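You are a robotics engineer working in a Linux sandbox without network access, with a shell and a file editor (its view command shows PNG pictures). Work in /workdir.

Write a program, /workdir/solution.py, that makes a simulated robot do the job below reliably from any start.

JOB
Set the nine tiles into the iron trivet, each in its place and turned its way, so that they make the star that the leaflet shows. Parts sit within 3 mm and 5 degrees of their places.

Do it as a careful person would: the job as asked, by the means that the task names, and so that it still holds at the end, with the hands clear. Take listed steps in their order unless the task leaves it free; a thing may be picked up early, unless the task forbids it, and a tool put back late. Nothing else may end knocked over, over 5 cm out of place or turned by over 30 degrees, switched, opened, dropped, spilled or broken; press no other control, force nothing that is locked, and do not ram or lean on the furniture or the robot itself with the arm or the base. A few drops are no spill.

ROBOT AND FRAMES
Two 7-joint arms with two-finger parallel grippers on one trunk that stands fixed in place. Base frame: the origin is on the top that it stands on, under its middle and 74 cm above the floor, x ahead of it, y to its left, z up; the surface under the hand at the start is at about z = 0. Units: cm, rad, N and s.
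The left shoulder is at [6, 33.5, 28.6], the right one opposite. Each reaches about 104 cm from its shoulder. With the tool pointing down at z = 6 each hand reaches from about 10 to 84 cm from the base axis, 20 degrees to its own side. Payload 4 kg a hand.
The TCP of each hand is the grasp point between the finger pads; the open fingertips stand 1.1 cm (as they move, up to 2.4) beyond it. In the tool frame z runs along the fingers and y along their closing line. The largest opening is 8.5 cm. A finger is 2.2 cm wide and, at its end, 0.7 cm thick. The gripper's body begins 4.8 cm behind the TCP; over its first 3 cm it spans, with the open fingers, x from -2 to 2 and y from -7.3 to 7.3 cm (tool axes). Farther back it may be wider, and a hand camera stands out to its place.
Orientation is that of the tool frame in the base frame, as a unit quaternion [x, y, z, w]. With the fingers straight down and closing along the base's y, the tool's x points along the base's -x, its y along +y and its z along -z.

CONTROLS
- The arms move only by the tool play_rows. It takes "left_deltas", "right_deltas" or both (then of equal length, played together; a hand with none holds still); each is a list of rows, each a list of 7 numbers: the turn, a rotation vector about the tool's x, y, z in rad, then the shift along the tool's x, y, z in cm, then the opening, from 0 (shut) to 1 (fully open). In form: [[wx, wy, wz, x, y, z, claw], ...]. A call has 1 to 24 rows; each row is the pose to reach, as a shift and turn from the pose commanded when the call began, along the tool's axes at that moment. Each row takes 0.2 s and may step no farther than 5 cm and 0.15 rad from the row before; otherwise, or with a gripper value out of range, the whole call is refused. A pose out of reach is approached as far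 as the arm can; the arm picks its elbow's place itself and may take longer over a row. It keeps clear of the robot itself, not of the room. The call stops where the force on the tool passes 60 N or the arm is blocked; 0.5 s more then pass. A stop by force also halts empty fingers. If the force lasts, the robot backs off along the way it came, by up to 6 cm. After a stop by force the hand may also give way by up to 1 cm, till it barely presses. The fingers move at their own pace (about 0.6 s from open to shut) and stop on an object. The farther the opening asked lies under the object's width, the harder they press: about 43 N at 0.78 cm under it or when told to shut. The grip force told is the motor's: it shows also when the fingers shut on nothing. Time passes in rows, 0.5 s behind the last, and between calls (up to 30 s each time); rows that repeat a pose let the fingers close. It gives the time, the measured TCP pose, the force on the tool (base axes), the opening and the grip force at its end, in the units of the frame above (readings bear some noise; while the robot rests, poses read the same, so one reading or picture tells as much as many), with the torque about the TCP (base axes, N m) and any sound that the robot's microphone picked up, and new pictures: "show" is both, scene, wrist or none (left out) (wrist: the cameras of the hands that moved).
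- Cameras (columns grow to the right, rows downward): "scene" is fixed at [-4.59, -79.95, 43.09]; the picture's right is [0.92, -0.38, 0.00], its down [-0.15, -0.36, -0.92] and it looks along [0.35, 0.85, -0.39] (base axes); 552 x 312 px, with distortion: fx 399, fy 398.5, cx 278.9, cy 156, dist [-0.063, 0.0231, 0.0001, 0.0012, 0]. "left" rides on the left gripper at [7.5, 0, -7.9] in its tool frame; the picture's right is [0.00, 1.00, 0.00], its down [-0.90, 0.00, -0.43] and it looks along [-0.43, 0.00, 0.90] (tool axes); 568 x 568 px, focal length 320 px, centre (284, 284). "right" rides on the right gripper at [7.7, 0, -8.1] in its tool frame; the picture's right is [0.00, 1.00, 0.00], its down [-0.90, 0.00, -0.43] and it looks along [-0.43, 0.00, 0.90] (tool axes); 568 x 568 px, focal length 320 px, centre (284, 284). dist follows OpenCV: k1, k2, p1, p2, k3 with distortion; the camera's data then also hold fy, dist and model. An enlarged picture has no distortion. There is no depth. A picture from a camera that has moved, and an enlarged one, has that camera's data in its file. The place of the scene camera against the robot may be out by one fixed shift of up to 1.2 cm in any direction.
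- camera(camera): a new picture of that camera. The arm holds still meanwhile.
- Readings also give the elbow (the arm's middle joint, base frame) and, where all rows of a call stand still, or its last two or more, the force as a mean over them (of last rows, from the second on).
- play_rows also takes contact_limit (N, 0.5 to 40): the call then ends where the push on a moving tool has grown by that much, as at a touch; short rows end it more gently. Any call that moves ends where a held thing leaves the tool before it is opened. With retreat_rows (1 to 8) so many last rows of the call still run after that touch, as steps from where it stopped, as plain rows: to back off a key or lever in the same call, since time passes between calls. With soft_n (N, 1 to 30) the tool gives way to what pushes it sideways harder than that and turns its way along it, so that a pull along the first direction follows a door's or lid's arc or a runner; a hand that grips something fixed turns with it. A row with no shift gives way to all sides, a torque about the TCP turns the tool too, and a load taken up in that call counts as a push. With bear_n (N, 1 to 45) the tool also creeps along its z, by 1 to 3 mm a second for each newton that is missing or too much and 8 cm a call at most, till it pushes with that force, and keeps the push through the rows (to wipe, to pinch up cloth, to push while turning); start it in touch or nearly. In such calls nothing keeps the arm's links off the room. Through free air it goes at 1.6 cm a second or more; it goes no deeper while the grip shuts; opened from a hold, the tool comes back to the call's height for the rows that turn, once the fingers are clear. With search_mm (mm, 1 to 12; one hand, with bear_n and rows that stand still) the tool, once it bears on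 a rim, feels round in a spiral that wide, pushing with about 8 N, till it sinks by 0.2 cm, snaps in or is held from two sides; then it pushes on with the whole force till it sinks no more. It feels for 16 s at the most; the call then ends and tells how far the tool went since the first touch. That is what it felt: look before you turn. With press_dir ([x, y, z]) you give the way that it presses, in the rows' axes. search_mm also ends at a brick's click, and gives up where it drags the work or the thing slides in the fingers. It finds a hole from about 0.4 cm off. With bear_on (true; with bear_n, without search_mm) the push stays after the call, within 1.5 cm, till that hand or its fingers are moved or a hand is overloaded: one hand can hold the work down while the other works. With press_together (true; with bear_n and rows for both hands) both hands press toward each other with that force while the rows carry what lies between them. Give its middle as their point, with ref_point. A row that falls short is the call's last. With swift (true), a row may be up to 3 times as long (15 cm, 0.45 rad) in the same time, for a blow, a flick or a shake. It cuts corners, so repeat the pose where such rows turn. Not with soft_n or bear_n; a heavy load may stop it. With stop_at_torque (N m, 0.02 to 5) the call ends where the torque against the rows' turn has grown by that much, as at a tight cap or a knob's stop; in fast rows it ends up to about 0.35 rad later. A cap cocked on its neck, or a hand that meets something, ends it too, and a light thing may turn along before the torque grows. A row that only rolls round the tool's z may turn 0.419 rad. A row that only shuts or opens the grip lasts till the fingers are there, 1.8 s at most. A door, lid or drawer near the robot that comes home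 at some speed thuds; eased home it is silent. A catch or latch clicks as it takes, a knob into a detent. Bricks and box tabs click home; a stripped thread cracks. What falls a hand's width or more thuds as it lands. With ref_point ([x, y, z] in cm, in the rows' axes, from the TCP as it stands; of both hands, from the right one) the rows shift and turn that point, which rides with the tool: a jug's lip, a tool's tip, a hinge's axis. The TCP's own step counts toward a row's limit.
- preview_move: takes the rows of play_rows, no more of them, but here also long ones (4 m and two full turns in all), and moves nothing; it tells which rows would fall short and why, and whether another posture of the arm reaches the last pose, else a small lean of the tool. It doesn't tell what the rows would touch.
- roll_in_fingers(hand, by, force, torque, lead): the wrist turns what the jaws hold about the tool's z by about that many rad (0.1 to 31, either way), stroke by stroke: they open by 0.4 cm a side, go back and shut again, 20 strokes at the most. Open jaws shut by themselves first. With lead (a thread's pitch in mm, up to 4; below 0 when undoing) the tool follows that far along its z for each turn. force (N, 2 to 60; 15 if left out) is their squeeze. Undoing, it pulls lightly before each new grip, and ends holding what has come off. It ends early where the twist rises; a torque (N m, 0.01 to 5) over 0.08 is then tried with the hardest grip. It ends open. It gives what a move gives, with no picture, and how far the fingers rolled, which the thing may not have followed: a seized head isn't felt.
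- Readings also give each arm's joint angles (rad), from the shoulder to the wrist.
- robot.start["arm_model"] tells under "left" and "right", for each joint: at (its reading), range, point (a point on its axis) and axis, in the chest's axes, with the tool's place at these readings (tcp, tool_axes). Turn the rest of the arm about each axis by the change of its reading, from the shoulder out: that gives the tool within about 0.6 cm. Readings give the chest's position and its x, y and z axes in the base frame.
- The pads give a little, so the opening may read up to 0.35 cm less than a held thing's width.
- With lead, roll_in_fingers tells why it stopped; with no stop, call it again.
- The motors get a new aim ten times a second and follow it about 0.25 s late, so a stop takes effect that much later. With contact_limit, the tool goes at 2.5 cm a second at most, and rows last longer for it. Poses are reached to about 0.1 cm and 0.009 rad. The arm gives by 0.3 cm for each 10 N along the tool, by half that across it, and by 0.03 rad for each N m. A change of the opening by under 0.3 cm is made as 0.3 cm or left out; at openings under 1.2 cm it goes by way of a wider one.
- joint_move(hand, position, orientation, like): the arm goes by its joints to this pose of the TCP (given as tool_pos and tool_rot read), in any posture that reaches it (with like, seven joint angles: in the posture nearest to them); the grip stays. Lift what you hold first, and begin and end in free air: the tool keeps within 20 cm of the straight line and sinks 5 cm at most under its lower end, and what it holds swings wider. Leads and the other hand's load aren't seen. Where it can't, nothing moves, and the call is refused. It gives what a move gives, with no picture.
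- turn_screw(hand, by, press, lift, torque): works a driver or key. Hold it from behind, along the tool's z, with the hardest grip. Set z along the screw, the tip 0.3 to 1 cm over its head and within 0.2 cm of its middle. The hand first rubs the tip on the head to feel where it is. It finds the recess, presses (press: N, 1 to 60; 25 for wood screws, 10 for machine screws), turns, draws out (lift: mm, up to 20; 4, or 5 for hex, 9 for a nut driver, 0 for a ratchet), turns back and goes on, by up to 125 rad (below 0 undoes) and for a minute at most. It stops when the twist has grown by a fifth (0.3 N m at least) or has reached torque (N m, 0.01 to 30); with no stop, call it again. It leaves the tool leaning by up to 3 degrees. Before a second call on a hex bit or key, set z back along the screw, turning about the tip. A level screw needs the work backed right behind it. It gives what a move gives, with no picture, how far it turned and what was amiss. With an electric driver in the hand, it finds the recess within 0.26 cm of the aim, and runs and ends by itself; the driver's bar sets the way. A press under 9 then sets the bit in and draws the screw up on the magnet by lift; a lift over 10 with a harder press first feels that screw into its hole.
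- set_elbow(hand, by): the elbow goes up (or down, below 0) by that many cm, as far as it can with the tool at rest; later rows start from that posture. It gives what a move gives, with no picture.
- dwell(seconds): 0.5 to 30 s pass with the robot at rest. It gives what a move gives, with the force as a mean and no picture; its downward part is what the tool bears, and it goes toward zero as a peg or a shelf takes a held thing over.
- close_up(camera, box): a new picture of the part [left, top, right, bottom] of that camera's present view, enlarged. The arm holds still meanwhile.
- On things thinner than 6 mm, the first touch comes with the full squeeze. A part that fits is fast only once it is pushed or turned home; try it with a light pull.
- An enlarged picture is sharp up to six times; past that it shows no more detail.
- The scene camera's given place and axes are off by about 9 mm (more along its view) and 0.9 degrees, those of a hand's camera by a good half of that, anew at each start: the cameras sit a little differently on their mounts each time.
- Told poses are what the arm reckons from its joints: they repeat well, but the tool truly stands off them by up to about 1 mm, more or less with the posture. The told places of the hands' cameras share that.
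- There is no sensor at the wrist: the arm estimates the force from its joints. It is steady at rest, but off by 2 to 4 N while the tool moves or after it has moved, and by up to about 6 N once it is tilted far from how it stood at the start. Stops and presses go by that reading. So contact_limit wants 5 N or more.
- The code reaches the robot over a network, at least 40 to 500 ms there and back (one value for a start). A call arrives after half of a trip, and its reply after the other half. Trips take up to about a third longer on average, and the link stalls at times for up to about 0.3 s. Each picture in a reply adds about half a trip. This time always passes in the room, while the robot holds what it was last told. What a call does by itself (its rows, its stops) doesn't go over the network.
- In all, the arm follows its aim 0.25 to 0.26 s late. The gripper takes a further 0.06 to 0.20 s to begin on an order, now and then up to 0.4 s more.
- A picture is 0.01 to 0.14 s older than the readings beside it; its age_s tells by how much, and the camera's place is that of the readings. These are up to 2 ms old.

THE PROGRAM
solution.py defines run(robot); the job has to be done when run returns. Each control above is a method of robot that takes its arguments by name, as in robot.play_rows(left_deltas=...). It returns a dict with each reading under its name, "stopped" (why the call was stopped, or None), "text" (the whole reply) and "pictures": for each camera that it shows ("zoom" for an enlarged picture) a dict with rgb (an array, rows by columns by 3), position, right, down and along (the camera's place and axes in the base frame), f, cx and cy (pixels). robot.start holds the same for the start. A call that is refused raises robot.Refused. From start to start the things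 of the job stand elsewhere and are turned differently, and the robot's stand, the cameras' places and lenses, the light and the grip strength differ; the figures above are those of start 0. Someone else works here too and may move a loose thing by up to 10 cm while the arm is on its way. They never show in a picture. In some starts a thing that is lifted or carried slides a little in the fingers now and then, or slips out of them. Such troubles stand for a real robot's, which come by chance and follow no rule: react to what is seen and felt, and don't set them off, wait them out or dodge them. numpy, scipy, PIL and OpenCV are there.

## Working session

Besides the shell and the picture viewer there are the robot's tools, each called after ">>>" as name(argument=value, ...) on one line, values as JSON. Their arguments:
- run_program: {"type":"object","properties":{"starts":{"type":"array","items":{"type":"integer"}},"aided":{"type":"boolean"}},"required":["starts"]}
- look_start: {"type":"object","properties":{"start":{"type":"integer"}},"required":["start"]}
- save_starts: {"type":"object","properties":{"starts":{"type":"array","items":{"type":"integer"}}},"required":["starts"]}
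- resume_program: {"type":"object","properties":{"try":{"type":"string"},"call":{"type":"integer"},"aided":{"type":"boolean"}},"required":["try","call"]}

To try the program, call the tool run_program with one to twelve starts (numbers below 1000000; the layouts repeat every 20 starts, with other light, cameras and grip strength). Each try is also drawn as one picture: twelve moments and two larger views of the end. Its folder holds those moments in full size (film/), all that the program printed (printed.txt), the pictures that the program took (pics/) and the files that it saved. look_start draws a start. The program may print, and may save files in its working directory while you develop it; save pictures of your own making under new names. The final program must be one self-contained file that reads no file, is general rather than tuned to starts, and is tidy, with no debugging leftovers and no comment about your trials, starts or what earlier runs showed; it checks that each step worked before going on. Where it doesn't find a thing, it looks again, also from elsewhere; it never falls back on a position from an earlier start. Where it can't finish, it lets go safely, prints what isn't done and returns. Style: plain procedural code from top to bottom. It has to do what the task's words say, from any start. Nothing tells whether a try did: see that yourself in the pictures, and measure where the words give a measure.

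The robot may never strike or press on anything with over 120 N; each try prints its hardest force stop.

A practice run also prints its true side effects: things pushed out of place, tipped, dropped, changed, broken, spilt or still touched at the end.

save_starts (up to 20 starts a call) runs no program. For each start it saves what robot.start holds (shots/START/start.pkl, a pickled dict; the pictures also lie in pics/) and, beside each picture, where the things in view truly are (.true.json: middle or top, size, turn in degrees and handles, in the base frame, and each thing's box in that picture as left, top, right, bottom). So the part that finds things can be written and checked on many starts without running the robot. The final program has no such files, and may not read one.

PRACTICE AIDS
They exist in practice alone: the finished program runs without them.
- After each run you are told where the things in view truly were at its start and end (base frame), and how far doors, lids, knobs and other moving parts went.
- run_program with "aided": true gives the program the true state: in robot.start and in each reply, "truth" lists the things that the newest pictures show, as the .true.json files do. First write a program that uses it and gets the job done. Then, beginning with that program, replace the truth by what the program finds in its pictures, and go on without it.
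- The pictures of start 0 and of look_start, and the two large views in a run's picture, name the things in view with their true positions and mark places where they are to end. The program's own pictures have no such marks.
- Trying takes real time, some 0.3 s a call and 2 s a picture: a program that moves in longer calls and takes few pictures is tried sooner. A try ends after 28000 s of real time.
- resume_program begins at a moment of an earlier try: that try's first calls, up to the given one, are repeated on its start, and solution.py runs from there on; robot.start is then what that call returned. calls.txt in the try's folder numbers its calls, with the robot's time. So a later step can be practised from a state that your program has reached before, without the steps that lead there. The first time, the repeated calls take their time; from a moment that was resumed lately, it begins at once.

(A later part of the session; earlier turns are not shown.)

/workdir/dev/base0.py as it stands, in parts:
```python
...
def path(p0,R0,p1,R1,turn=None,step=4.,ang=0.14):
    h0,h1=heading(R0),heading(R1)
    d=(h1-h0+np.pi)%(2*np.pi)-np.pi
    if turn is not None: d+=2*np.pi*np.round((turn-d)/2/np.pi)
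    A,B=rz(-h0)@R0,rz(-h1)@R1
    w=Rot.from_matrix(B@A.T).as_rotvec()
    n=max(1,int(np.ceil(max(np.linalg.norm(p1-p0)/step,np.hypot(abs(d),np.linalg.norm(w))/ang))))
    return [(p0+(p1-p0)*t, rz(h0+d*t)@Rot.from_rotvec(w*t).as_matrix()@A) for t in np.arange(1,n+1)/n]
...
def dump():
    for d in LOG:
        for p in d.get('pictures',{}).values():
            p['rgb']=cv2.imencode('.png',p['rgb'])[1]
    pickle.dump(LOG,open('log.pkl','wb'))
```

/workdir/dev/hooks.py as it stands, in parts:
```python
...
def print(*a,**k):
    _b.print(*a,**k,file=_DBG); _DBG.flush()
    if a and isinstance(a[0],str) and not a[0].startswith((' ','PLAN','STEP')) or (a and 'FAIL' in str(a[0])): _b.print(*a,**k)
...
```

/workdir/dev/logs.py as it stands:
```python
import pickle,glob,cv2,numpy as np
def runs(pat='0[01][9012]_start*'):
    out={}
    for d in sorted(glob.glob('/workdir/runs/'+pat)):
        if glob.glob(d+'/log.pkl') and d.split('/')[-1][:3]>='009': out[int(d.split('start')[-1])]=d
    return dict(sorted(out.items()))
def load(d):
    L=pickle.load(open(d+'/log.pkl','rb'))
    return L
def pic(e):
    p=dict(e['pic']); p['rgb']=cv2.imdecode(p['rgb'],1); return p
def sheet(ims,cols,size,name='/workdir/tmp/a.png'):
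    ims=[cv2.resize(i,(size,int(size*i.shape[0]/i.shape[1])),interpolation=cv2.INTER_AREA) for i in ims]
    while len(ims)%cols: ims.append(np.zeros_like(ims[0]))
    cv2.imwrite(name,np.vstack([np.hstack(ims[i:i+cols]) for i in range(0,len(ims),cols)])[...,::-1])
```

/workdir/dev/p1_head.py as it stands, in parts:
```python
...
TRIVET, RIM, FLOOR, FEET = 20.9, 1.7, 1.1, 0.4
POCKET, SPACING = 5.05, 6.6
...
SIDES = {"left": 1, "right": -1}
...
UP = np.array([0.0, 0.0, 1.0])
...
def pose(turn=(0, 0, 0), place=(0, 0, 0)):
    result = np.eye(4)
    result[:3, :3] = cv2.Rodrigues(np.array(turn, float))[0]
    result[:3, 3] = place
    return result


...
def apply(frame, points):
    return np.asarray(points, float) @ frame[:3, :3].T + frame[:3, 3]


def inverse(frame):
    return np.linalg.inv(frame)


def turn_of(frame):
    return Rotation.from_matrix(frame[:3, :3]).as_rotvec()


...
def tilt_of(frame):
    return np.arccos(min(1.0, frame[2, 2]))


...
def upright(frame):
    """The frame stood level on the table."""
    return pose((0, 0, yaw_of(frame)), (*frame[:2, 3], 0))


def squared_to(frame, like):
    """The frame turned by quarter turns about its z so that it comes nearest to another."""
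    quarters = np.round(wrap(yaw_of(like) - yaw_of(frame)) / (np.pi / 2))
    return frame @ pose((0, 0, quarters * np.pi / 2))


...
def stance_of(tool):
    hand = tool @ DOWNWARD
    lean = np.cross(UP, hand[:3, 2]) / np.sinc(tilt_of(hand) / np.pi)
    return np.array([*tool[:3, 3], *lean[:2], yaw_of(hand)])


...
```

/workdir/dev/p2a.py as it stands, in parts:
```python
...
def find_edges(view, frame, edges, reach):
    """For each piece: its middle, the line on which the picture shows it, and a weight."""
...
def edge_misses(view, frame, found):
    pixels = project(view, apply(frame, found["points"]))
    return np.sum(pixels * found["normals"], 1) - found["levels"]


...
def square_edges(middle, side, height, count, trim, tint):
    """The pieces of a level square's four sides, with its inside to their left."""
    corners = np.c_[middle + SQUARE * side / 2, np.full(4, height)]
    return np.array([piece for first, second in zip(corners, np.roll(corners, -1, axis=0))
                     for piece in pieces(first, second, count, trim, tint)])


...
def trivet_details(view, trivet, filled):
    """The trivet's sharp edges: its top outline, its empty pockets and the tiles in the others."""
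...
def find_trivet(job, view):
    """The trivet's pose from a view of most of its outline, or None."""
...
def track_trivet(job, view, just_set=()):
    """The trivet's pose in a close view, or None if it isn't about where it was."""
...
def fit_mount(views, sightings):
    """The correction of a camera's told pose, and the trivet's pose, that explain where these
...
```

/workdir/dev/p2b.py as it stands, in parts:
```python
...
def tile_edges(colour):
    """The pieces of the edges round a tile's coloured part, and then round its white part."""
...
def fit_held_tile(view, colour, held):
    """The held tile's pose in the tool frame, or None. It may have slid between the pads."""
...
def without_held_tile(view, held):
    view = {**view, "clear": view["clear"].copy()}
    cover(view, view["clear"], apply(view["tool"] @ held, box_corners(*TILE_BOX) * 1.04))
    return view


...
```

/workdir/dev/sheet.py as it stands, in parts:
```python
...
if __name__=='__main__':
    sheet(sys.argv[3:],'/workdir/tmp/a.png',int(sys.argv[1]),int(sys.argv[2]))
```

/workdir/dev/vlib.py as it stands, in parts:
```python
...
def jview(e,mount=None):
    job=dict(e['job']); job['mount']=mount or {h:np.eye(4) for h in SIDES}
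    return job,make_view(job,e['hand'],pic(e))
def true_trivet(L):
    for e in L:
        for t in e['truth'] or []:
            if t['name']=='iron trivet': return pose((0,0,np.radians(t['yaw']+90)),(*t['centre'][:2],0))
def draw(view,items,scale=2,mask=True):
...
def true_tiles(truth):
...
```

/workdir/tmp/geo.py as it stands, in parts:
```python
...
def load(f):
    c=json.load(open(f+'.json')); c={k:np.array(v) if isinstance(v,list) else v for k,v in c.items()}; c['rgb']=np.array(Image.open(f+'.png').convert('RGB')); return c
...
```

View /workdir/runs/016_start28/film.png

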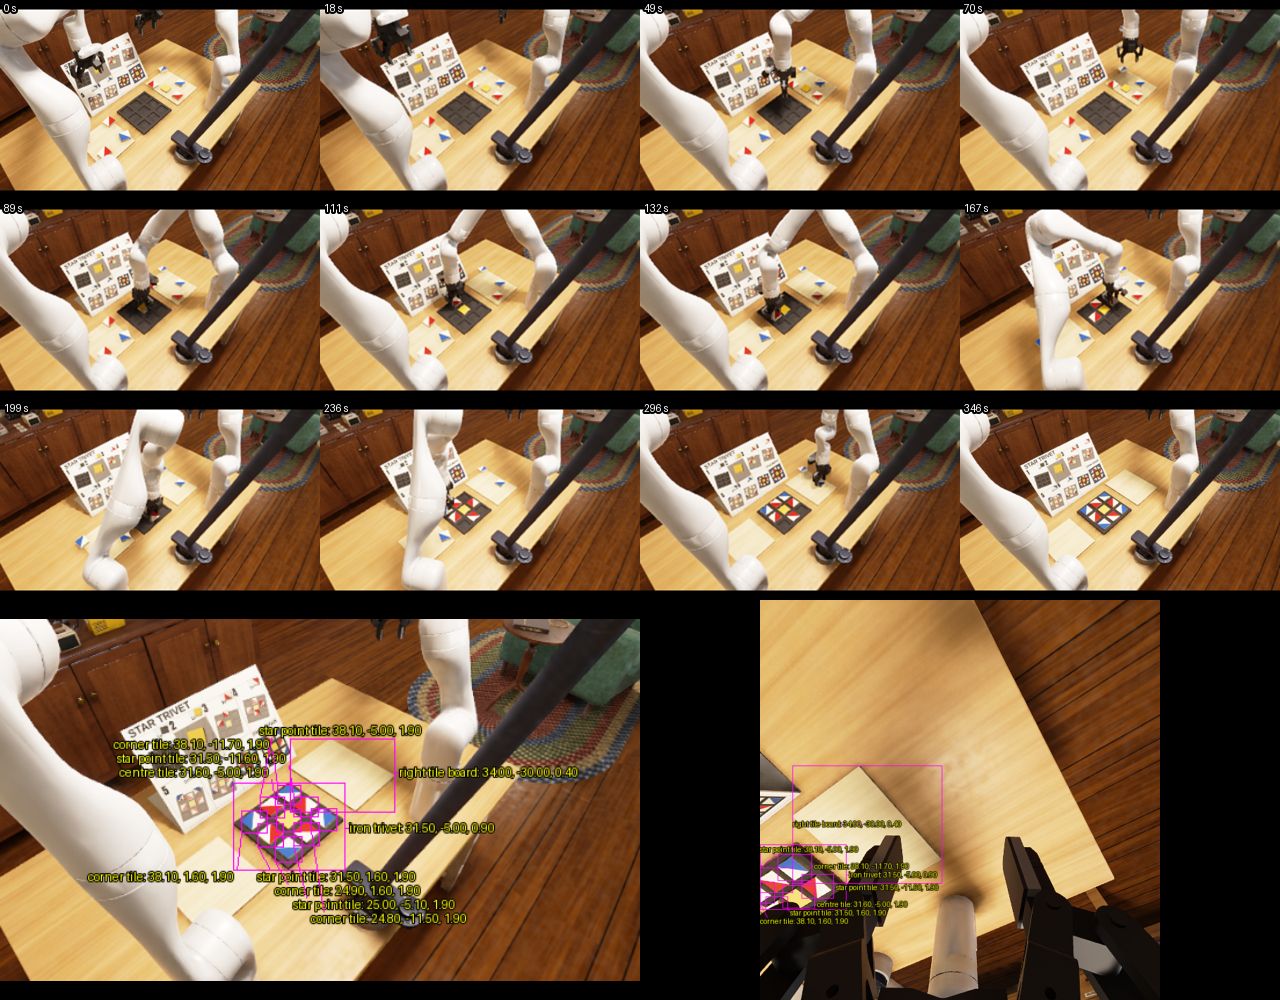

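```bash
cd /workdir/runs; for s in 22 27 28; do echo == $s; grep -v "is_seated view\|^  view" 016_start$s/dbg.txt | cut -c1-190 | grep -B6 -A14 "PLAYFAIL\|close_inFAIL" ; done | head -150
```

```text
== 22
PLAN (-1, 0) red [21.88 29.36  2.31] tilt 0 left q 0 lean -0.3 6.6 cost 7.3 cpu 0.1
  close_in view 18 (array([21.75, 29.26,  2.21]), np.float64(0.0))
  play pick_up left guarded [22.38 29.3   3.68] err [ 0.01 -0.   -0.01] F [0.0, 1.3, 1.7] w 6.64 q [0.22, 0.548, 0.147, 2.48, -0.302, 0.433, 0.141] t 140.8  
  pick_up view 18 
  fit_held_tile view 19 (array([-0.16,  0.01,  0.01]), array([ 0.15,  0.17, -0.08]))
  track_trivet view 19 (array([ 0.01, -0.01,  0.01]), np.float64(-0.1))
  PLAYFAIL put_in left guarded [19.86  0.71  4.55] err [ 0.   -0.07  0.46] F [0.7, 1.2, 0.7] w 4.79 q [1.108, 0.524, 0.101, 2.435, -1.927, 0.215, -0.686] t 150.4 stopped in row 4 (left hand)
  fit_held_tile view 20 (array([ 0.01, -0.  , -0.  ]), array([0.07, 3.12, 0.04]))
  track_trivet view 20 (array([ 0.01, -0.  , -0.  ]), np.float64(0.0))
  PLAYFAIL put_in left guarded [19.88  1.07  4.46] err [0.   0.01 0.35] F [2.7, 1.5, 2.0] w 4.79 q [1.162, 0.543, 0.229, 2.494, -2.107, 0.361, -0.463] t 154.8 stopped in row 4 (left hand): t
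  fit_held_tile view 21 (array([-0.05,  0.  , -0.01]), array([-0.01,  1.39, -0.05]))
  track_trivet view 21 (array([-0.02,  0.01, -0.01]), np.float64(-0.0))
  play put_in left guarded [19.9   0.89  4.47] err [ 0.04 -0.04  0.35] F [2.3, 0.0, 9.7] w 4.79 q [1.164, 0.555, 0.26, 2.512, -2.142, 0.426, -0.398] t 158.7  
  fit_held_tile view 22 (array([ 0.05, -0.02, -0.06]), array([-0.02,  0.86,  0.11]))
  track_trivet view 22 (array([ 0.01, -0.01, -0.01]), np.float64(-0.0))
  play put_in left guarded [19.91  0.66  4.12] err [ 0.03  0.02 -0.  ] F [2.2, -0.3, 1.1] w 4.79 q [1.183, 0.576, 0.284, 2.519, -2.185, 0.461, -0.367] t 162.6  
  track_trivet view 23 (array([ 0.02,  0.02, -0.01]), np.float64(0.0))
PLAN (1, 1) blue [34.29 25.76  2.3 ] tilt 0 left q 0 lean 0 6.6 cost 5.3 cpu 0.1
  close_in view 24 (array([34.3 , 25.76,  2.31]), np.float64(0.0))
  play pick_up left guarded [34.25 25.74  3.53] err [-0.05 -0.02 -0.03] F [1.6, 0.6, 1.3] w 6.64 q [0.595, 0.559, 0.463, 2.37, -0.749, 0.353, -1.077] t 170.9  
  pick_up view 24 
  fit_held_tile view 25 (array([-0.04,  0.05,  0.05]), array([-0.  , -0.36,  0.04]))
  track_trivet view 25 (array([-0.04, -0.03,  0.  ]), np.float64(0.2))
  play put_in left guarded [33.07  6.59  3.94] err [-0.   -0.02  0.08] F [1.0, 1.0, 1.1] w 4.79 q [0.908, 0.607, 0.182, 2.087, -0.22, 0.459, -0.562] t 179.8  
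== 27
  play put_in right guarded [33.06  0.14  3.83] err [ 0.04  0.03 -0.03] F [0.7, -0.1, 0.1] w 4.8 q [0.939, 0.67, 0.08, 1.92, -0.093, 0.552, 0.778] t 90.7  
  track_trivet view 11 (array([-0.04,  0.03,  0.01]), np.float64(-0.1))
PLAN (0, 1) red [ 38.93 -26.02   2.29] tilt 0 right q 0 lean 0 6.6 cost 5.2 cpu 0.1
  close_in view 12 (array([ 38.86, -26.07,   2.3 ]), np.float64(0.0))
  play pick_up right guarded [ 38.81 -26.08   3.51] err [-0.05 -0.01 -0.04] F [-0.4, 0.4, 0.4] w 6.6 q [0.216, 0.571, 0.019, 2.218, -0.031, 0.354, 1.44] t 100.2  
  pick_up view 12 
  PLAYFAIL travel right  [26.43  6.67  5.67] err [0.06 0.04 0.02] F [1.0, -0.5, 1.4] w 3.81 q [1.159, 0.66, 0.099, 1.843, -0.105, 0.642, 0.574] t 107.0 stopped in row 14 (right hand): the he
  TRAVELFAIL right approach [26.43  6.67  5.67  0.    0.   -1.57] [26.37  6.63  5.65  0.    0.   -1.57] [ 1.16  0.66  0.1   1.84 -0.1   0.64  0.57]
A red tile slipped out of the fingers and is looked for.
PLAN (0, 1) red [26.48  6.76  2.68] tilt 0 right q 0 lean 0 6.6 cost 0.6 cpu 0.0
  close_in view 14 (array([26.47,  6.73,  2.65]), np.float64(0.0))
  play pick_up right guarded [26.46  6.75  3.88] err [-0.01  0.02 -0.02] F [0.6, 0.2, 1.0] w 6.6 q [1.145, 0.696, 0.08, 1.85, -0.096, 0.599, 0.567] t 115.4  
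  pick_up view 14 
  fit_held_tile view 15 (array([-0.1 ,  0.03,  0.08]), array([-0.23,  0.42, -0.  ]))
  track_trivet view 15 (array([ 0.06, -0.01, -0.03]), np.float64(-0.1))
  play put_in right guarded [26.41  6.71  3.95] err [-0.01 -0.02  0.08] F [0.5, -1.5, 3.0] w 4.8 q [1.147, 0.698, 0.077, 1.841, -0.082, 0.614, 0.552] t 122.7  
  track_trivet view 16 (array([-0.02,  0.  , -0.06]), np.float64(0.0))
PLAN (0, -1) red [ 38.04 -18.46   2.31] tilt 0 right q 0 lean 0 6.6 cost 5.6 cpu 0.1
  close_in view 17 (array([ 38.03, -18.44,   2.32]), np.float64(0.0))
  play pick_up right guarded [ 38.04 -18.4    3.53] err [ 0.01  0.04 -0.04] F [0.9, -0.3, 0.6] w 6.6 q [0.234, 0.611, -0.257, 2.155, 0.36, 0.421, 2.122] t 132.8  
  pick_up view 17 
--
  play put_in right guarded [19.86  0.07  3.87] err [0.07 0.02 0.  ] F [0.2, 0.5, 0.6] w 4.8 q [0.988, 0.607, -0.246, 2.135, 0.33, 0.436, 1.655] t 163.2  
  track_trivet view 22 (array([ 0.01, -0.01, -0.  ]), np.float64(-0.1))
PLAN (1, 1) blue [ 43.03 -34.76   2.41] tilt 15 right q 0 lean 0 6.6 cost 5.4 cpu 0.1
  close_in view 23 (array([ 43.04, -35.05,   2.2 ]), np.float64(15.2))
  play pick_up right guarded [ 43.32 -35.04   3.32] err [-0.05  0.02 -0.08] F [0.1, -0.7, 0.9] w 6.6 q [-0.042, 0.742, 0.014, 1.827, 0.0, 0.838, 1.857] t 174.0  
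  pick_up view 23 
  PLAYFAIL travel right  [ 43.39 -35.05   6.83] err [ 10.42 -41.75   1.18] F [0.0, 0.3, 1.0] w 3.81 q [-0.03, 0.672, 0.031, 1.808, -0.012, 0.927, 1.868] t 177.8 stopped in row 1 (right hand)
  TRAVELFAIL right approach [ 43.39 -35.05   6.83   0.     0.26  -1.34] [32.97  6.7   5.65  0.    0.   -3.14] [-0.03  0.67  0.03  1.81 -0.01  0.93  1.87]
A blue tile slipped out of the fingers and is looked for.
PLAN (1, 1) blue [ 44.05 -34.98   2.07] tilt 10 right q 0 lean 0 6.6 cost 5.5 cpu 0.1
  close_in view 25 (array([ 44.05, -35.  ,   2.05]), np.float64(10.9))
  play pick_up right guarded [ 44.29 -34.98   3.18] err [ 0.    0.02 -0.1 ] F [-0.1, 0.2, 2.1] w 6.6 q [-0.066, 0.716, -0.024, 1.871, 0.035, 0.744, 1.976] t 186.1  
  pick_up view 25 
  fit_held_tile view 26 (array([-0.  ,  0.09,  0.11]), array([-0.19,  0.29,  0.2 ]))
  track_trivet view 26 (array([ 0.16, -0.14, -0.02]), np.float64(0.3))
  play put_in right guarded [33.17  6.67  3.92] err [ 0.06 -0.    0.04] F [-0.3, 0.2, 0.6] w 4.8 q [1.272, 0.785, 0.489, 1.738, -0.518, 0.752, -0.504] t 197.4  
  track_trivet view 27 (array([-0.02,  0.02,  0.01]), np.float64(0.2))
  elbow right [ 1.3   0.72  0.52  1.72 -0.47  0.84 -0.55] -> [ 1.25  0.7   0.44  1.71 -0.4   0.82 -0.6 ] dt 1.8 moved [0.06 0.  ] None
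PLAN (1, -1) blue [34.89 32.39  2.26] tilt 0 left q 0 lean 0 6.6 cost 5.8 cpu 0.1
  elbow right [ 1.25  0.7   0.44  1.71 -0.4   0.82 -0.6 ] -> [ 1.14  0.68  0.28  1.71 -0.26  0.79 -0.73] dt 1.5 moved [0.02 0.  ] None
  close_in view 28 (array([34.69, 32.39,  2.38]), np.float64(0.0))
== 28
  pick_up view 15 
  fit_held_tile view 16 (array([ 0.05,  0.04, -0.01]), array([ 0.36, -0.57, -0.05]))
  track_trivet view 16 (array([ 0.09,  0.02, -0.01]), np.float64(-0.2))
  play put_in right guarded [31.44  1.57  3.88] err [ 0.01 -0.01 -0.  ] F [0.9, 3.2, -1.0] w 4.8 q [0.852, 0.681, -0.129, 1.904, 0.173, 0.567, -1.098] t 135.6  
  track_trivet view 17 (array([-0.01, -0.  , -0.  ]), np.float64(-0.0))
PLAN (0, -1) red [26.92 24.77  2.23] tilt 0 left q 0 lean -0.1 6.6 cost 6.5 cpu 0.1
  close_inFAIL view 18 False
PLAN (0, -1) red [32.9  21.08  2.29] tilt 0 left q 0 lean 0 6.6 cost 5.4 cpu 0.1
  close_in view 19 (array([32.86, 21.04,  2.22]), np.float64(0.0))
  play pick_up left guarded [32.85 21.08  3.5 ] err [-0.01  0.04  0.03] F [-0.7, -0.6, -0.2] w 6.64 q [0.494, 0.531, 0.105, 2.356, -0.201, 0.26, -0.302] t 155.6  
  pick_up view 19 
  fit_held_tile view 20 (array([0.06, 0.08, 0.02]), array([ 0.21, -0.5 ,  0.21]))
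  track_trivet view 20 (array([-0.06,  0.05,  0.01]), np.float64(-0.2))
  play put_in left guarded [ 31.48 -11.65   3.9 ] err [-0.03  0.04  0.03] F [-0.1, 0.5, 0.1] w 4.8 q [0.679, 0.916, -0.644, 1.571, 0.653, 0.888, 1.581] t 171.0  
  track_trivet view 21 (array([ 0.01,  0.  , -0.02]), np.float64(-0.0))
  elbow left [ 0.66  0.86 -0.68  1.54  0.61  0.97  1.61] -> [ 0.85  0.77 -0.32  1.55  0.28  0.87  1.87] dt 2.8 moved [0.04 0.  ] None
PLAN (-1, 0) red [ 25.09 -25.44   2.25] tilt 0 left q 0 lean 0 6.6 cost 6.6 cpu 0.1
  close_in view 22 (array([ 25.11, -25.44,   2.34]), np.float64(0.0))
  play pick_up left guarded [ 25.12 -25.43   3.56] err [ 0.01  0.01 -0.03] F [-1.2, -0.6, -0.1] w 6.6 q [1.124, 1.014, -0.278, 1.147, 0.271, 1.018, 1.688] t 183.7  
  pick_up view 22 
  fit_held_tile view 23 (array([ 0.07, -0.03,  0.18]), array([-0.15,  1.04,  0.11]))
--
  track_trivet view 28 (array([-0.01,  0.03, -0.02]), np.float64(-0.1))
  elbow left [ 1.29  0.74  0.79  1.83 -0.66  0.87 -1.75] -> [ 1.06  0.65  0.42  1.82 -0.35  0.75 -2.03] dt 2.6 moved [0.06 0.  ] None
PLAN (1, -1) blue [27.14 12.31  2.38] tilt 0 left q 0 lean 0 6.6 cost 5.6 cpu 0.1
  close_in view 29 (array([27.07, 12.37,  2.25]), np.float64(0.0))
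  play pick_up left guarded [27.11 12.38  3.52] err [0.04 0.01 0.02] F [0.4, -0.9, -0.1] w 6.6 q [0.906, 0.534, 0.183, 2.353, -0.349, 0.279, -1.571] t 243.4  
  pick_up view 29 
  PLAYFAIL travel left  [32.43  0.62  7.23] err [-5.65 12.21  1.58] F [-1.3, 1.0, -0.4] w 3.8 q [0.834, 0.592, -0.072, 1.922, 0.072, 0.634, -0.773] t 250.6 stopped in row 13 (left hand): the
  TRAVELFAIL left approach [32.43  0.62  7.23  0.   -0.    2.96] [ 38.08 -11.59   5.65   0.     0.     1.57] [ 0.83  0.59 -0.07  1.92  0.07  0.63 -0.77]
A blue tile slipped out of the fingers and is looked for.
PLAN (1, -1) blue [31.86  2.6   4.06] tilt 0 left q 0 lean 0 6.6 cost 0.8 cpu 0.1
  close_in view 31 (array([31.91,  2.61,  4.12]), np.float64(0.0))
  play pick_up left guarded [31.86  2.63  5.31] err [-0.05  0.02 -0.06] F [-2.2, 0.7, -1.1] w 6.6 q [0.876, 0.602, 0.019, 2.0, -0.019, 0.541, -1.025] t 261.2  
  pick_up view 31 
  fit_held_tile view 32 (array([0.01, 0.01, 0.01]), array([ 0.11, -0.15,  0.26]))
  track_trivet view 32 (array([-0.03, -0.07,  0.01]), np.float64(0.0))
  play put_in left guarded [ 38.07 -11.66   3.87] err [ 0.   -0.01  0.01] F [-0.8, 0.8, 0.0] w 4.8 q [0.719, 0.906, -0.408, 1.445, 0.417, 0.874, 0.305] t 273.2  
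  track_trivet view 33 (array([ 0.  , -0.03, -0.01]), np.float64(0.2))
  elbow left [ 0.71  0.85 -0.43  1.42  0.39  0.96  0.33] -> [ 0.75  0.83 -0.35  1.42  0.32  0.94  0.38] dt 2.3 moved [0.02 0.  ] None
PLAN (-1, 1) blue [ 30.76 -34.96   2.24] tilt 0 right q 0 lean 0 6.6 cost 5.7 cpu 0.1
  elbow left [ 0.75  0.83 -0.35  1.42  0.32  0.94  0.38] -> [ 0.85  0.81 -0.18  1.43  0.16  0.92  0.5 ] dt 1.8 moved [0.01 0.  ] None
  close_in view 34 (array([ 30.8 , -34.95,   2.31]), np.float64(0.0))
```

```bash
cd /workdir/dev; cat t_rel.py; grep -n "view 19\|view 18" ../runs/016_start22/dbg.txt | cut -c1-200;  grep -n "view 19\|view 37\|view 46" ../runs/014_start35/dbg.txt | cut -c1-200; grep -h "^PLAN" ../runs/01[3-6]*/dbg.txt | sed 's/.*lean //' | awk '{print $1}' | sort | uniq -c; for d in ../runs/01[3-6]*; do awk -v d=$d '/^PLAN/{p=$0} /PLAYFAIL put_in/{print d, p}' $d/dbg.txt; done | uniq -c
```

```text
from vlib import *
R={}
def rec(k,job,v,plan,step,tr,m,t,Tt):
    p=(*np.array(step)*SPACING,FLOOR+.75)
    est=apply(v['tool']@m,(0,0,-.75))-apply(tr,p); true=t['centre']-apply(Tt,p)
    h=pose((0,0,stance_of(v['tool'])[5])); R.setdefault(k,[]).append(np.r_[(h[:3,:3].T@(est-true))[:2],plan['lean']])
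RR=runs(); RR.update({100+int(d.split('start')[-1]):d for d in glob.glob('/workdir/runs/013_*')})
for s,d in RR.items():
    L=load(d); T=true_trivet(L); M={}; TR={}
    for h in SIDES:
        es=[e for e in L if e['hand']==h and ('calibrate' in e['tag'][:2] or e['tag'][0]=='find_layout')]
        vs=[jview(e)[1] for e in es]; job=dict(trivet=squared_to(T,L[-1]['job']['trivet']),done=[]); ts=[find_trivet(job,v) for v in vs]
        M[h],TR[h]=fit_mount(vs,ts)
    Tt=squared_to(T,TR['left']); run={k:TR['right'] for k in (1,.5,.3)}
    both=TR['left']@pose(turn_of(inverse(TR['left'])@TR['right'])/2,(inverse(TR['left'])@TR['right'])[:3,3]/2)
    for i,e in enumerate(L):
        if e['tag'][0]!='line_up': continue
        job,v=jview(e,M); plan=e['plan']; col=plan['tile']['colour']; held=inverse(plan['grip']); step=e['step']
        TT=[t for t in true_tiles(e['truth']) if t['colour']==col and np.linalg.norm(t['centre']-(v['tool']@held)[:3,3])<2.5]
        m=fit_held_tile(v,col,held)
        if m is None or not TT: continue
        a=(job,v,plan,step); b=(m,TT[0],Tt)
        rec('true trivet',*a,Tt,*b); rec('right cal',*a,TR['right'],*b); rec('own cal',*a,TR[e['hand']],*b); rec('both cal',*a,both,*b)
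        v2=without_held_tile(v,m)
        for name,base in (('own',TR[e['hand']]),('right',TR['right'])):
            job['trivet']=base; tr=track_trivet(job,v2); tr=base if tr is None else upright(tr); off=inverse(base)@tr
            for w in (1,.5,.3): rec(f'{name}+track {w}',*a,base@pose(turn_of(off)*w,off[:3,3]*w),*b)
        for w in run:
            job['trivet']=base=run[w]; tr=track_trivet(job,v2); tr=base if tr is None else upright(tr); off=inverse(base)@tr
            run[w]=base@pose(turn_of(off)*w,off[:3,3]*w); rec(f'running {w}',*a,run[w],*b)
np.set_printoptions(precision=3)
for k,x in R.items():
    x=np.array(x); y=x[:,:2]; print(f'{k:18s}',len(y),'mean',y.mean(0),'sd',y.std(0),'max',abs(y).max(0),'>.15',(abs(y).max(1)>.15).sum(),'lean<0',y[x[:,2]<0].mean(0),(x[:,2]<0).sum(),'lean>0',y[x[:,2]>0].mean(0),(x[:,2]>0).sum())
73:  view 18 left ['close_in', 'w'] t 138.3 [22.53 29.41  7.08 -0.02  0.3  -3.07] tiles 5 done 4
74:  close_in view 18 (array([21.75, 29.26,  2.21]), np.float64(0.0))
76:  pick_up view 18 
77:  view 19 left ['line_up', 'put_in'] t 147.8 [19.87  0.64  5.86 -0.3  -0.   -1.57] tiles 4 done 4
78:  fit_held_tile view 19 (array([-0.16,  0.01,  0.01]), array([ 0.15,  0.17, -0.08]))
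79:  track_trivet view 19 (array([ 0.01, -0.01,  0.01]), np.float64(-0.1))
81:  view 19 left ['line_up', 'put_in'] t 151.1 [22.    1.48  5.83 -0.3  -0.01 -1.57] tiles 4 done 4
82:  fit_held_tile view 19 (array([-0.02,  0.01,  0.04]), array([ 0.23,  0.35, -0.16]))
83:  track_trivet view 19 (array([-0.  ,  0.02,  0.03]), np.float64(0.0))
157:  view 37 right ['line_up', 'put_in'] t 265.1 [22.   -5.24  5.9  -0.3  -0.   -1.55] tiles 0 done 8
158:  fit_held_tile view 37 (array([-0.02, -0.01,  0.05]), array([ 0.03,  0.31, -0.36]))
159:  track_trivet view 37 (array([ 0.07,  0.15, -0.  ]), np.float64(-0.0))
191:  view 46 right ['line_up', 'put_in'] t 334.8 [22.03 -5.08  5.76 -0.3  -0.    1.58] tiles 0 done 8
192:  fit_held_tile view 46 (array([-0.02, -0.04, -0.02]), array([-0.06, -0.51,  0.08]))
193:  track_trivet view 46 (array([ 0.12, -0.18,  0.02]), np.float64(0.3))
      7 -0.1
      4 -0.2
      9 -0.3
      1 -0.4
    128 0
      4 0.1
      2 0.3
      5 ../runs/014_start35 PLAN (-1, 0) red [22.03 30.06  2.2 ] tilt 0 left q 0 lean -0.3 6.6 cost 7.5 cpu 0.1
      6 ../runs/014_start35 PLAN (-1, -1) blue [ 22.86 -38.58   1.5 ] tilt 0 right q 0 lean -0.3 6.6 cost 7.1 cpu 0.1
      2 ../runs/016_start22 PLAN (-1, 0) red [21.88 29.36  2.31] tilt 0 left q 0 lean -0.3 6.6 cost 7.3 cpu 0.1
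```

```bash
cd /workdir/dev; cat > t_rel2.py <<'EOF'
from vlib import *
RR=runs(); RR.update({100+int(d.split('start')[-1]):d for d in glob.glob('/workdir/runs/013_*')+glob.glob('/workdir/runs/015_*')})
rows=[]
for s,d in RR.items():
    L=load(d); T=true_trivet(L); M={}; TR={}
    for h in SIDES:
        es=[e for e in L if e['hand']==h and ('calibrate' in e['tag'][:2] or e['tag'][0]=='find_layout')]
        vs=[jview(e)[1] for e in es]; job=dict(trivet=squared_to(T,L[-1]['job']['trivet']),done=[]); ts=[find_trivet(job,v) for v in vs]
        M[h],TR[h]=fit_mount(vs,ts)
    Tt=squared_to(T,TR['left']); base=TR['right']
    for i,e in enumerate(L):
        if e['tag'][0]!='line_up': continue
        job,v=jview(e,M); plan=e['plan']; col=plan['tile']['colour']; held=inverse(plan['grip']); step=e['step']
        TT=[t for t in true_tiles(e['truth']) if t['colour']==col and np.linalg.norm(t['centre']-(v['tool']@held)[:3,3])<2.5]
        m=fit_held_tile(v,col,held)
        if m is None or not TT: continue
        job['trivet']=base; tr=track_trivet(job,without_held_tile(v,m))
        if tr is None: continue
        base=upright(tr); p=(*np.array(step)*SPACING,FLOOR+.75); h=pose((0,0,stance_of(v['tool'])[5]))[:3,:3].T
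        et=h@(apply(v['tool']@m,(0,0,-.75))-TT[0]['centre']); ev=h@(apply(tr,p)-apply(Tt,p)); eu=h@(apply(base,p)-apply(Tt,p))
        tilt=np.degrees(h@turn_of(upright(v['tool']@m)@inverse(v['tool']@m)))
        rows.append(np.r_[plan['lean'],et,ev,(et-eu)[:2],tilt[:2],TT[0]['tilt']])
        if plan['lean']<-.15: print(s,i,e['hand'],step,col,plan['lean'],'tile',et,'trivet',ev,'rel',(et-eu)[:2],'tilt',tilt[:2],TT[0]['tilt'],'eye',h@(v['eye'][:3,3]-TT[0]['centre']))
rows=np.array(rows); np.set_printoptions(precision=3)
for l in sorted(set(rows[:,0])):
    x=rows[rows[:,0]==l]; print(l,len(x),'mean',x[:,1:].mean(0)); print('      sd  ',x[:,1:].std(0))
EOF
python t_rel2.py
```

```text
1 13 right (0, 1) red -0.2 tile [ 0.06  0.07 -0.05] trivet [ 0.09 -0.03 -0.03] rel [-0.03  0.1 ] tilt [-0.04 -0.33] 0 eye [-9.6  -0.42  8.62]
3 13 right (0, 1) red -0.2 tile [ 0.02 -0.02  0.06] trivet [ 0.02 -0.16  0.05] rel [-0.01  0.14] tilt [ 0.06 -0.28] 0 eye [-9.83  0.26  7.92]
4 16 right (0, -1) red -0.2 tile [ 0.12 -0.06 -0.02] trivet [ 0.1  -0.11 -0.04] rel [0.02 0.05] tilt [-0.03 -1.06] 0 eye [-9.18  0.02  9.2 ]
6 31 right (-1, -1) blue -0.3 tile [-0.15  0.04  0.15] trivet [-0.06 -0.01  0.03] rel [-0.1   0.05] tilt [ 0.37 -0.09] 0 eye [-9.49 -0.14  7.36]
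8 16 right (0, -1) red -0.2 tile [0.04 0.13 0.01] trivet [-0.03  0.08  0.03] rel [0.06 0.05] tilt [-0.14 -0.61] 0 eye [-9.45 -0.25  8.7 ]
11 13 right (0, 1) red -0.2 tile [ 0.05 -0.03  0.1 ] trivet [0.04 0.03 0.04] rel [-0.   -0.06] tilt [-0.01 -0.73] 0 eye [-10.38   0.3    8.57]
12 36 left (-1, 0) red -0.3 tile [ 0.02  0.04 -0.06] trivet [-0.08  0.   -0.01] rel [0.09 0.03] tilt [-0.23  0.55] 0 eye [-10.75   0.06   7.55]
12 48 right (-1, 1) blue -0.3 tile [ 0.05 -0.01 -0.02] trivet [-0.    0.03  0.02] rel [ 0.05 -0.03] tilt [0.37 0.34] 1 eye [-10.49   0.27   8.4 ]
14 13 right (0, 1) red -0.2 tile [ 0.14 -0.03  0.04] trivet [0.12 0.11 0.  ] rel [ 0.01 -0.14] tilt [ 0.06 -1.11] 1 eye [-9.59 -0.46  8.96]
14 29 right (-1, 1) blue -0.2 tile [-0.   -0.02  0.09] trivet [0.11 0.07 0.05] rel [-0.11 -0.09] tilt [-0.23  0.36] 0 eye [-9.83 -0.51  8.98]
15 20 left (0, -1) red -0.3 tile [ 0.09  0.04 -0.02] trivet [-0.05  0.03 -0.02] rel [0.14 0.01] tilt [ 0.33 -0.5 ] 0 eye [-10.67   0.5    7.95]
15 36 right (-1, -1) blue -0.3 tile [-0.09  0.02  0.04] trivet [-0.09  0.03 -0.02] rel [-0. -0.] tilt [-0.22 -1.02] 1 eye [-10.42  -0.45   7.25]
16 16 right (0, -1) red -0.2 tile [ 0.06  0.06 -0.05] trivet [-0.09 -0.02 -0.  ] rel [0.15 0.07] tilt [-0.08 -0.65] 0 eye [-8.59  0.04  7.44]
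118 30 left (-1, 1) blue -0.3 tile [ 0.05 -0.11  0.07] trivet [ 0.01 -0.12  0.06] rel [0.04 0.01] tilt [ 0.18 -0.51] 0 eye [-11.24  -0.45   8.67]
118 33 right (-1, -1) blue -0.3 tile [ 0.08 -0.05 -0.02] trivet [ 0.04 -0.   -0.02] rel [ 0.04 -0.05] tilt [ 0.55 -0.35] 1 eye [-11.26   0.23   7.85]
135 19 left (-1, 0) red -0.3 tile [-0.01 -0.01  0.04] trivet [-0.12  0.03  0.05] rel [ 0.1  -0.04] tilt [ 0.02 -0.37] 0 eye [-10.65  -0.11   7.96]
135 31 right (-1, -1) blue -0.3 tile [-0.07  0.06 -0.  ] trivet [-0.09  0.04  0.03] rel [0.01 0.02] tilt [-0.12  0.27] 0 eye [-10.43   0.04   8.14]
-0.3 9 mean [-0.004  0.003  0.02  -0.05   0.005  0.013  0.043  0.     0.138 -0.189  0.333]
      sd   [0.08  0.05  0.059 0.05  0.046 0.03  0.064 0.032 0.27  0.471 0.471]
-0.2 8 mean [ 0.06   0.013  0.021  0.045 -0.003  0.013  0.01   0.015 -0.054 -0.551  0.125]
      sd   [0.045 0.061 0.057 0.07  0.09  0.033 0.07  0.094 0.092 0.442 0.331]
-0.1 6 mean [ 0.021  0.021 -0.028 -0.029 -0.026 -0.015  0.05   0.045 -0.085 -1.292  1.5  ]
      sd   [0.045 0.045 0.027 0.04  0.036 0.041 0.022 0.037 0.203 1.72  1.803]
0.0 179 mean [ 0.017  0.013 -0.006 -0.017  0.007  0.005  0.032  0.006  0.067 -0.146  0.469]
      sd   [0.068 0.056 0.052 0.06  0.053 0.041 0.06  0.046 0.283 2.065 1.868]
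0.1 7 mean [ 0.006  0.043 -0.017 -0.018  0.034 -0.001  0.024  0.008 -0.137  0.347  0.   ]
      sd   [0.039 0.042 0.037 0.037 0.031 0.037 0.046 0.061 0.27  0.249 0.   ]
0.2 4 mean [ 0.047  0.002 -0.007  0.014  0.033 -0.041  0.034 -0.026 -0.186  0.05   0.   ]
      sd   [0.075 0.101 0.058 0.042 0.085 0.025 0.043 0.022 0.116 0.22  0.   ]
0.3 3 mean [-0.016  0.02   0.013 -0.069  0.007  0.027  0.054  0.013 -0.13   0.352  0.   ]
      sd   [0.018 0.021 0.014 0.017 0.015 0.02  0.012 0.037 0.045 0.045 0.   ]
```

```bash
cd /workdir/dev; cat > t_show3.py <<'EOF'
from vlib import *
ims=[]
for a in sys.argv[1:]:
    s,i=a.split('.'); L=load(sorted(glob.glob(f'/workdir/runs/01[46789]_start{s}'))[-1]); e=L[int(i)]; job,v=jview(e,e['job']['mount']); plan=e['plan']; col=plan['tile']['colour']
    m=fit_held_tile(v,col,plan['held']); v2=without_held_tile(v,m); tr=track_trivet(job,v2)
    det=trivet_details(v2,tr,job['done']); f=find_edges(v2,tr,det,3); ms=edge_misses(v2,tr,f)
    ft=find_edges({**v,'clear':np.ones_like(v['clear'])},v['tool']@m,tile_edges(col),3)
    print(a,'tile',(v['tool']@m)[:3,3],np.degrees(turn_of(upright(v['tool']@m)@inverse(v['tool']@m))),'trivet',tr[:3,3],'mount',job['mount'][e['hand']][:3,3]); print(' miss',edge_misses(v,v['tool']@m,ft)); print(' w',ft['weights'])
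    im=draw(v2,[(v['tool']@m,tile_edges(col),ft['weights']>.2),(tr,det[f['seen']],(f['weights']>.2)[f['seen']])],2,False)
    ims.append(im[200:1000,130:1030])
cv2.imwrite('/workdir/tmp/a.png',np.hstack(ims)[...,::-1])
EOF
python t_show3.py 22.19 35.37
```

```text
22.19 tile [19.89 -0.14  4.42] [-0.27  0.02  0.  ] trivet [26.47 -0.02  0.01] mount [ 0.53 -0.27  0.82]
 miss [ 0.68 -0.13 -0.72  0.72  0.06 -0.01 -0.08  0.15  0.31  0.29  0.1   0.04  0.18 -0.45 -0.32  0.01  0.11 -1.31 -0.08  0.69]
 w [1.   1.   0.98 1.   1.   1.   1.   1.   1.   1.   1.   1.   1.   1.   1.   1.   1.   1.   1.   1.  ]
35.37 tile [22.   -5.9   4.38] [-0.25 -0.33 -0.  ] trivet [28.64  1.02 -0.  ] mount [-0.04  0.04 -0.08]
 miss [-0.21 -0.11  0.13  0.02  0.48 -0.35 -0.61  0.08 -0.27 -0.01  0.16  0.53  0.37 -0.51 -0.72  0.11  0.77 -0.13 -0.61 -0.58]
 w [1. 1. 1. 1. 1. 1. 1. 1. 1. 1. 1. 1. 1. 1. 1. 1. 1. 1. 1. 1.]
```

View /workdir/tmp/a.png

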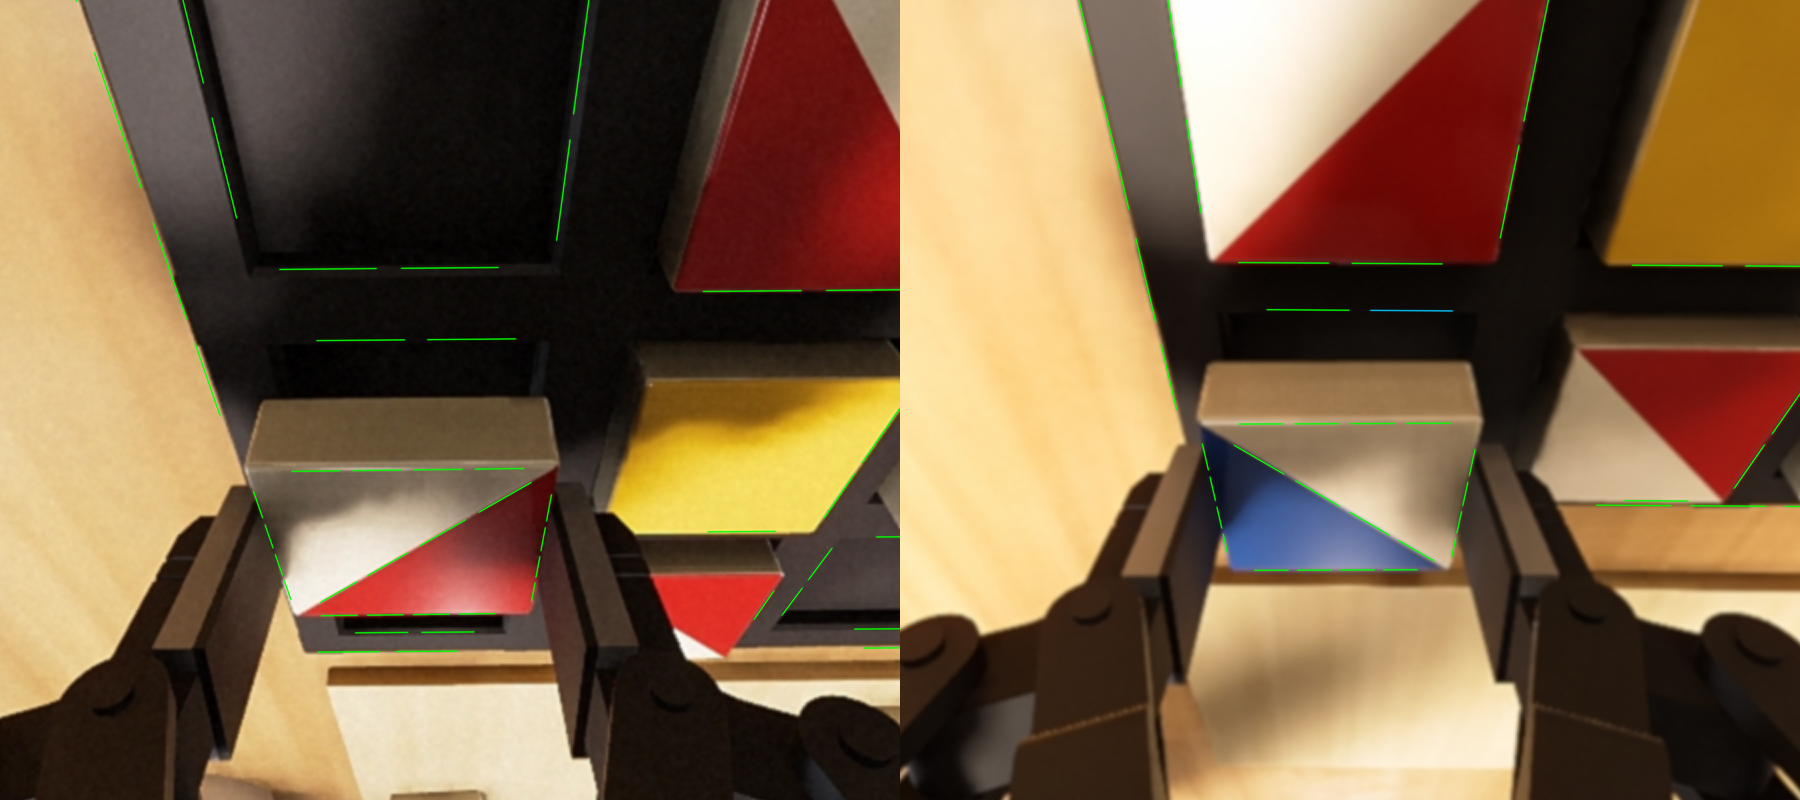

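```bash
cd /workdir/dev; cat > t_rel3.py <<'EOF'
from vlib import *
import pickle
P='/workdir/tmp/held.pkl'
if not os.path.exists(P):
    RR=runs(); RR.update({100+int(d.split('start')[-1]):d for d in glob.glob('/workdir/runs/013_*')+glob.glob('/workdir/runs/015_*')})
    C=[]
    for s,d in RR.items():
        L=load(d); T=true_trivet(L); M={}; TR={}
        for h in SIDES:
            es=[e for e in L if e['hand']==h and ('calibrate' in e['tag'][:2] or e['tag'][0]=='find_layout')]
            vs=[jview(e)[1] for e in es]; job=dict(trivet=squared_to(T,L[-1]['job']['trivet']),done=[]); ts=[find_trivet(job,v) for v in vs]
            M[h],TR[h]=fit_mount(vs,ts)
        Tt=squared_to(T,TR['left']); base=TR['right']
        for i,e in enumerate(L):
            if e['tag'][0]!='line_up': continue
            job,v=jview(e,M); plan=e['plan']; col=plan['tile']['colour']; held=inverse(plan['grip']); step=e['step']
            TT=[t for t in true_tiles(e['truth']) if t['colour']==col and np.linalg.norm(t['centre']-(v['tool']@held)[:3,3])<2.5]
            m=fit_held_tile(v,col,held)
            if m is None or not TT: continue
            job['trivet']=base; tr=track_trivet(job,without_held_tile(v,m))
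            if tr is None: continue
            C.append(dict(s=s,i=i,e=e,M=M,base=base,tr=tr,Tt=Tt,t=TT[0])); base=upright(tr)
    pickle.dump(C,open(P,'wb'))
C=pickle.load(open(P,'rb')); rows=[]; np.set_printoptions(precision=3)
for c in C:
    e=c['e']; job,v=jview(e,c['M']); plan=e['plan']; col=plan['tile']['colour']; held=inverse(plan['grip']); step=e['step']
    m=fit_held_tile(v,col,held)
    if m is None: print('none',c['s'],c['i']); continue
    p=(*np.array(step)*SPACING,FLOOR+.75); h=pose((0,0,stance_of(v['tool'])[5]))[:3,:3].T
    et=h@(apply(v['tool']@m,(0,0,-.75))-c['t']['centre']); eu=h@(apply(upright(c['tr']),p)-apply(c['Tt'],p))
    tilt=np.degrees(h@turn_of(upright(v['tool']@m)@inverse(v['tool']@m)))
    near=apply(inverse(v['tool']@m),v['eye'][:3,3])[:2].sum()
    rows.append(np.r_[plan['lean'],2 if col=='yellow' else near>0,et,(et-eu)[:2],np.degrees(tilt_of(v['tool']@m))-c['t']['tilt']])
rows=np.array(rows)
for name,k in (('all',rows[:,0]<9),('lean<-.15',rows[:,0]<-.15),('white near',rows[:,1]==0),('colour near',rows[:,1]==1),('yellow',rows[:,1]==2)):
    x=rows[k][:,2:]; print(f'{name:12s}',len(x),'mean',x.mean(0),'sd',x.std(0),'max',abs(x[:,3:5]).max(0),(abs(x[:,3:5]).max(1)>.15).sum())
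EOF
python t_rel3.py
cat > x1.py <<'EOF'
MODE=os.environ.get('MODE','add'); BS=float(os.environ.get('BS',4.8)); BZ=float(os.environ.get('BZ',1.5))
_te=tile_edges; _fh=fit_held_tile
def fit_held_tile(view,colour,held):
    global tile_edges
    edges=_te(colour); lower=square_edges((0,0),BS,-BZ,4,0.5,(0,0,0))
    toward=apply(inverse(view['tool']@held),view['eye'][:3,3]); 
    out=np.cross(lower[:,1]-lower[:,0],UP)@toward; lower=lower[out>out.max()*.9]
    if MODE=='swap':
        out=np.cross(edges[:,1]-edges[:,0],UP)@toward; white=~edges[:,2].any(1); mid=edges[:,:2].mean(1)
        drop=white&(mid@toward*(1)>0)&(abs(mid[:,np.argmax(abs(toward[:2]))])>2.3); edges=edges[~drop]
    E=np.concatenate([edges,lower]); tile_edges=lambda c:E
    try: return _fh(view,colour,held)
    finally: tile_edges=_te
EOF
for m in add swap; do echo $m; MODE=$m X="exec(open('x1.py').read())" python t_rel3.py & done; wait
```

```text
all          216 mean [ 0.018  0.014 -0.005  0.032  0.007  0.431] sd [0.067 0.056 0.052 0.059 0.049 0.406] max [0.207 0.142] 9
lean<-.15    17 mean [0.026 0.008 0.021 0.028 0.007 0.365] sd [0.074 0.056 0.058 0.069 0.069 0.371] max [0.149 0.142] 0
white near   100 mean [ 0.036  0.004 -0.017  0.047  0.002  0.506] sd [0.076 0.056 0.055 0.067 0.048 0.384] max [0.207 0.142] 8
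colour near  93 mean [0.003 0.028 0.007 0.02  0.015 0.374] sd [0.056 0.056 0.046 0.047 0.045 0.397] max [0.154 0.13 ] 1
yellow       23 mean [-0.004  0.001  0.001  0.017 -0.004  0.339] sd [0.039 0.046 0.046 0.054 0.064 0.474] max [0.124 0.142] 0
add
swap
all          216 mean [ 0.066  0.015 -0.046  0.081  0.008  0.585] sd [0.078 0.058 0.071 0.073 0.051 0.596] max [0.476 0.187] 27
lean<-.15    17 mean [ 0.112  0.012 -0.035  0.114  0.011  0.575] sd [0.114 0.059 0.09  0.121 0.069 0.633] max [0.476 0.142] 5
white near   100 mean [ 0.068  0.004 -0.033  0.079  0.003  0.394] sd [0.064 0.057 0.049 0.054 0.048 0.345] max [0.234 0.142] 9
colour near  93 mean [ 0.064  0.028 -0.042  0.081  0.015  0.672] sd [0.078 0.057 0.068 0.074 0.046 0.643] max [0.476 0.128] 11
yellow       23 mean [ 0.069  0.008 -0.116  0.09   0.002  1.065] sd [0.12  0.061 0.112 0.122 0.073 0.852] max [0.408 0.187] 7
all          216 mean [ 0.07   0.015 -0.055  0.085  0.008  0.736] sd [0.081 0.06  0.075 0.074 0.051 0.648] max [0.476 0.187] 33
lean<-.15    17 mean [ 0.108  0.011 -0.031  0.11   0.011  0.625] sd [0.115 0.06  0.091 0.122 0.07  0.608] max [0.476 0.141] 5
white near   100 mean [ 0.076  0.004 -0.053  0.088  0.003  0.72 ] sd [0.072 0.059 0.064 0.058 0.05  0.572] max [0.237 0.141] 15
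colour near  93 mean [ 0.064  0.028 -0.042  0.081  0.015  0.672] sd [0.078 0.057 0.068 0.074 0.046 0.643] max [0.476 0.128] 11
yellow       23 mean [ 0.069  0.008 -0.116  0.09   0.002  1.065] sd [0.12  0.061 0.112 0.122 0.073 0.852] max [0.408 0.187] 7
```

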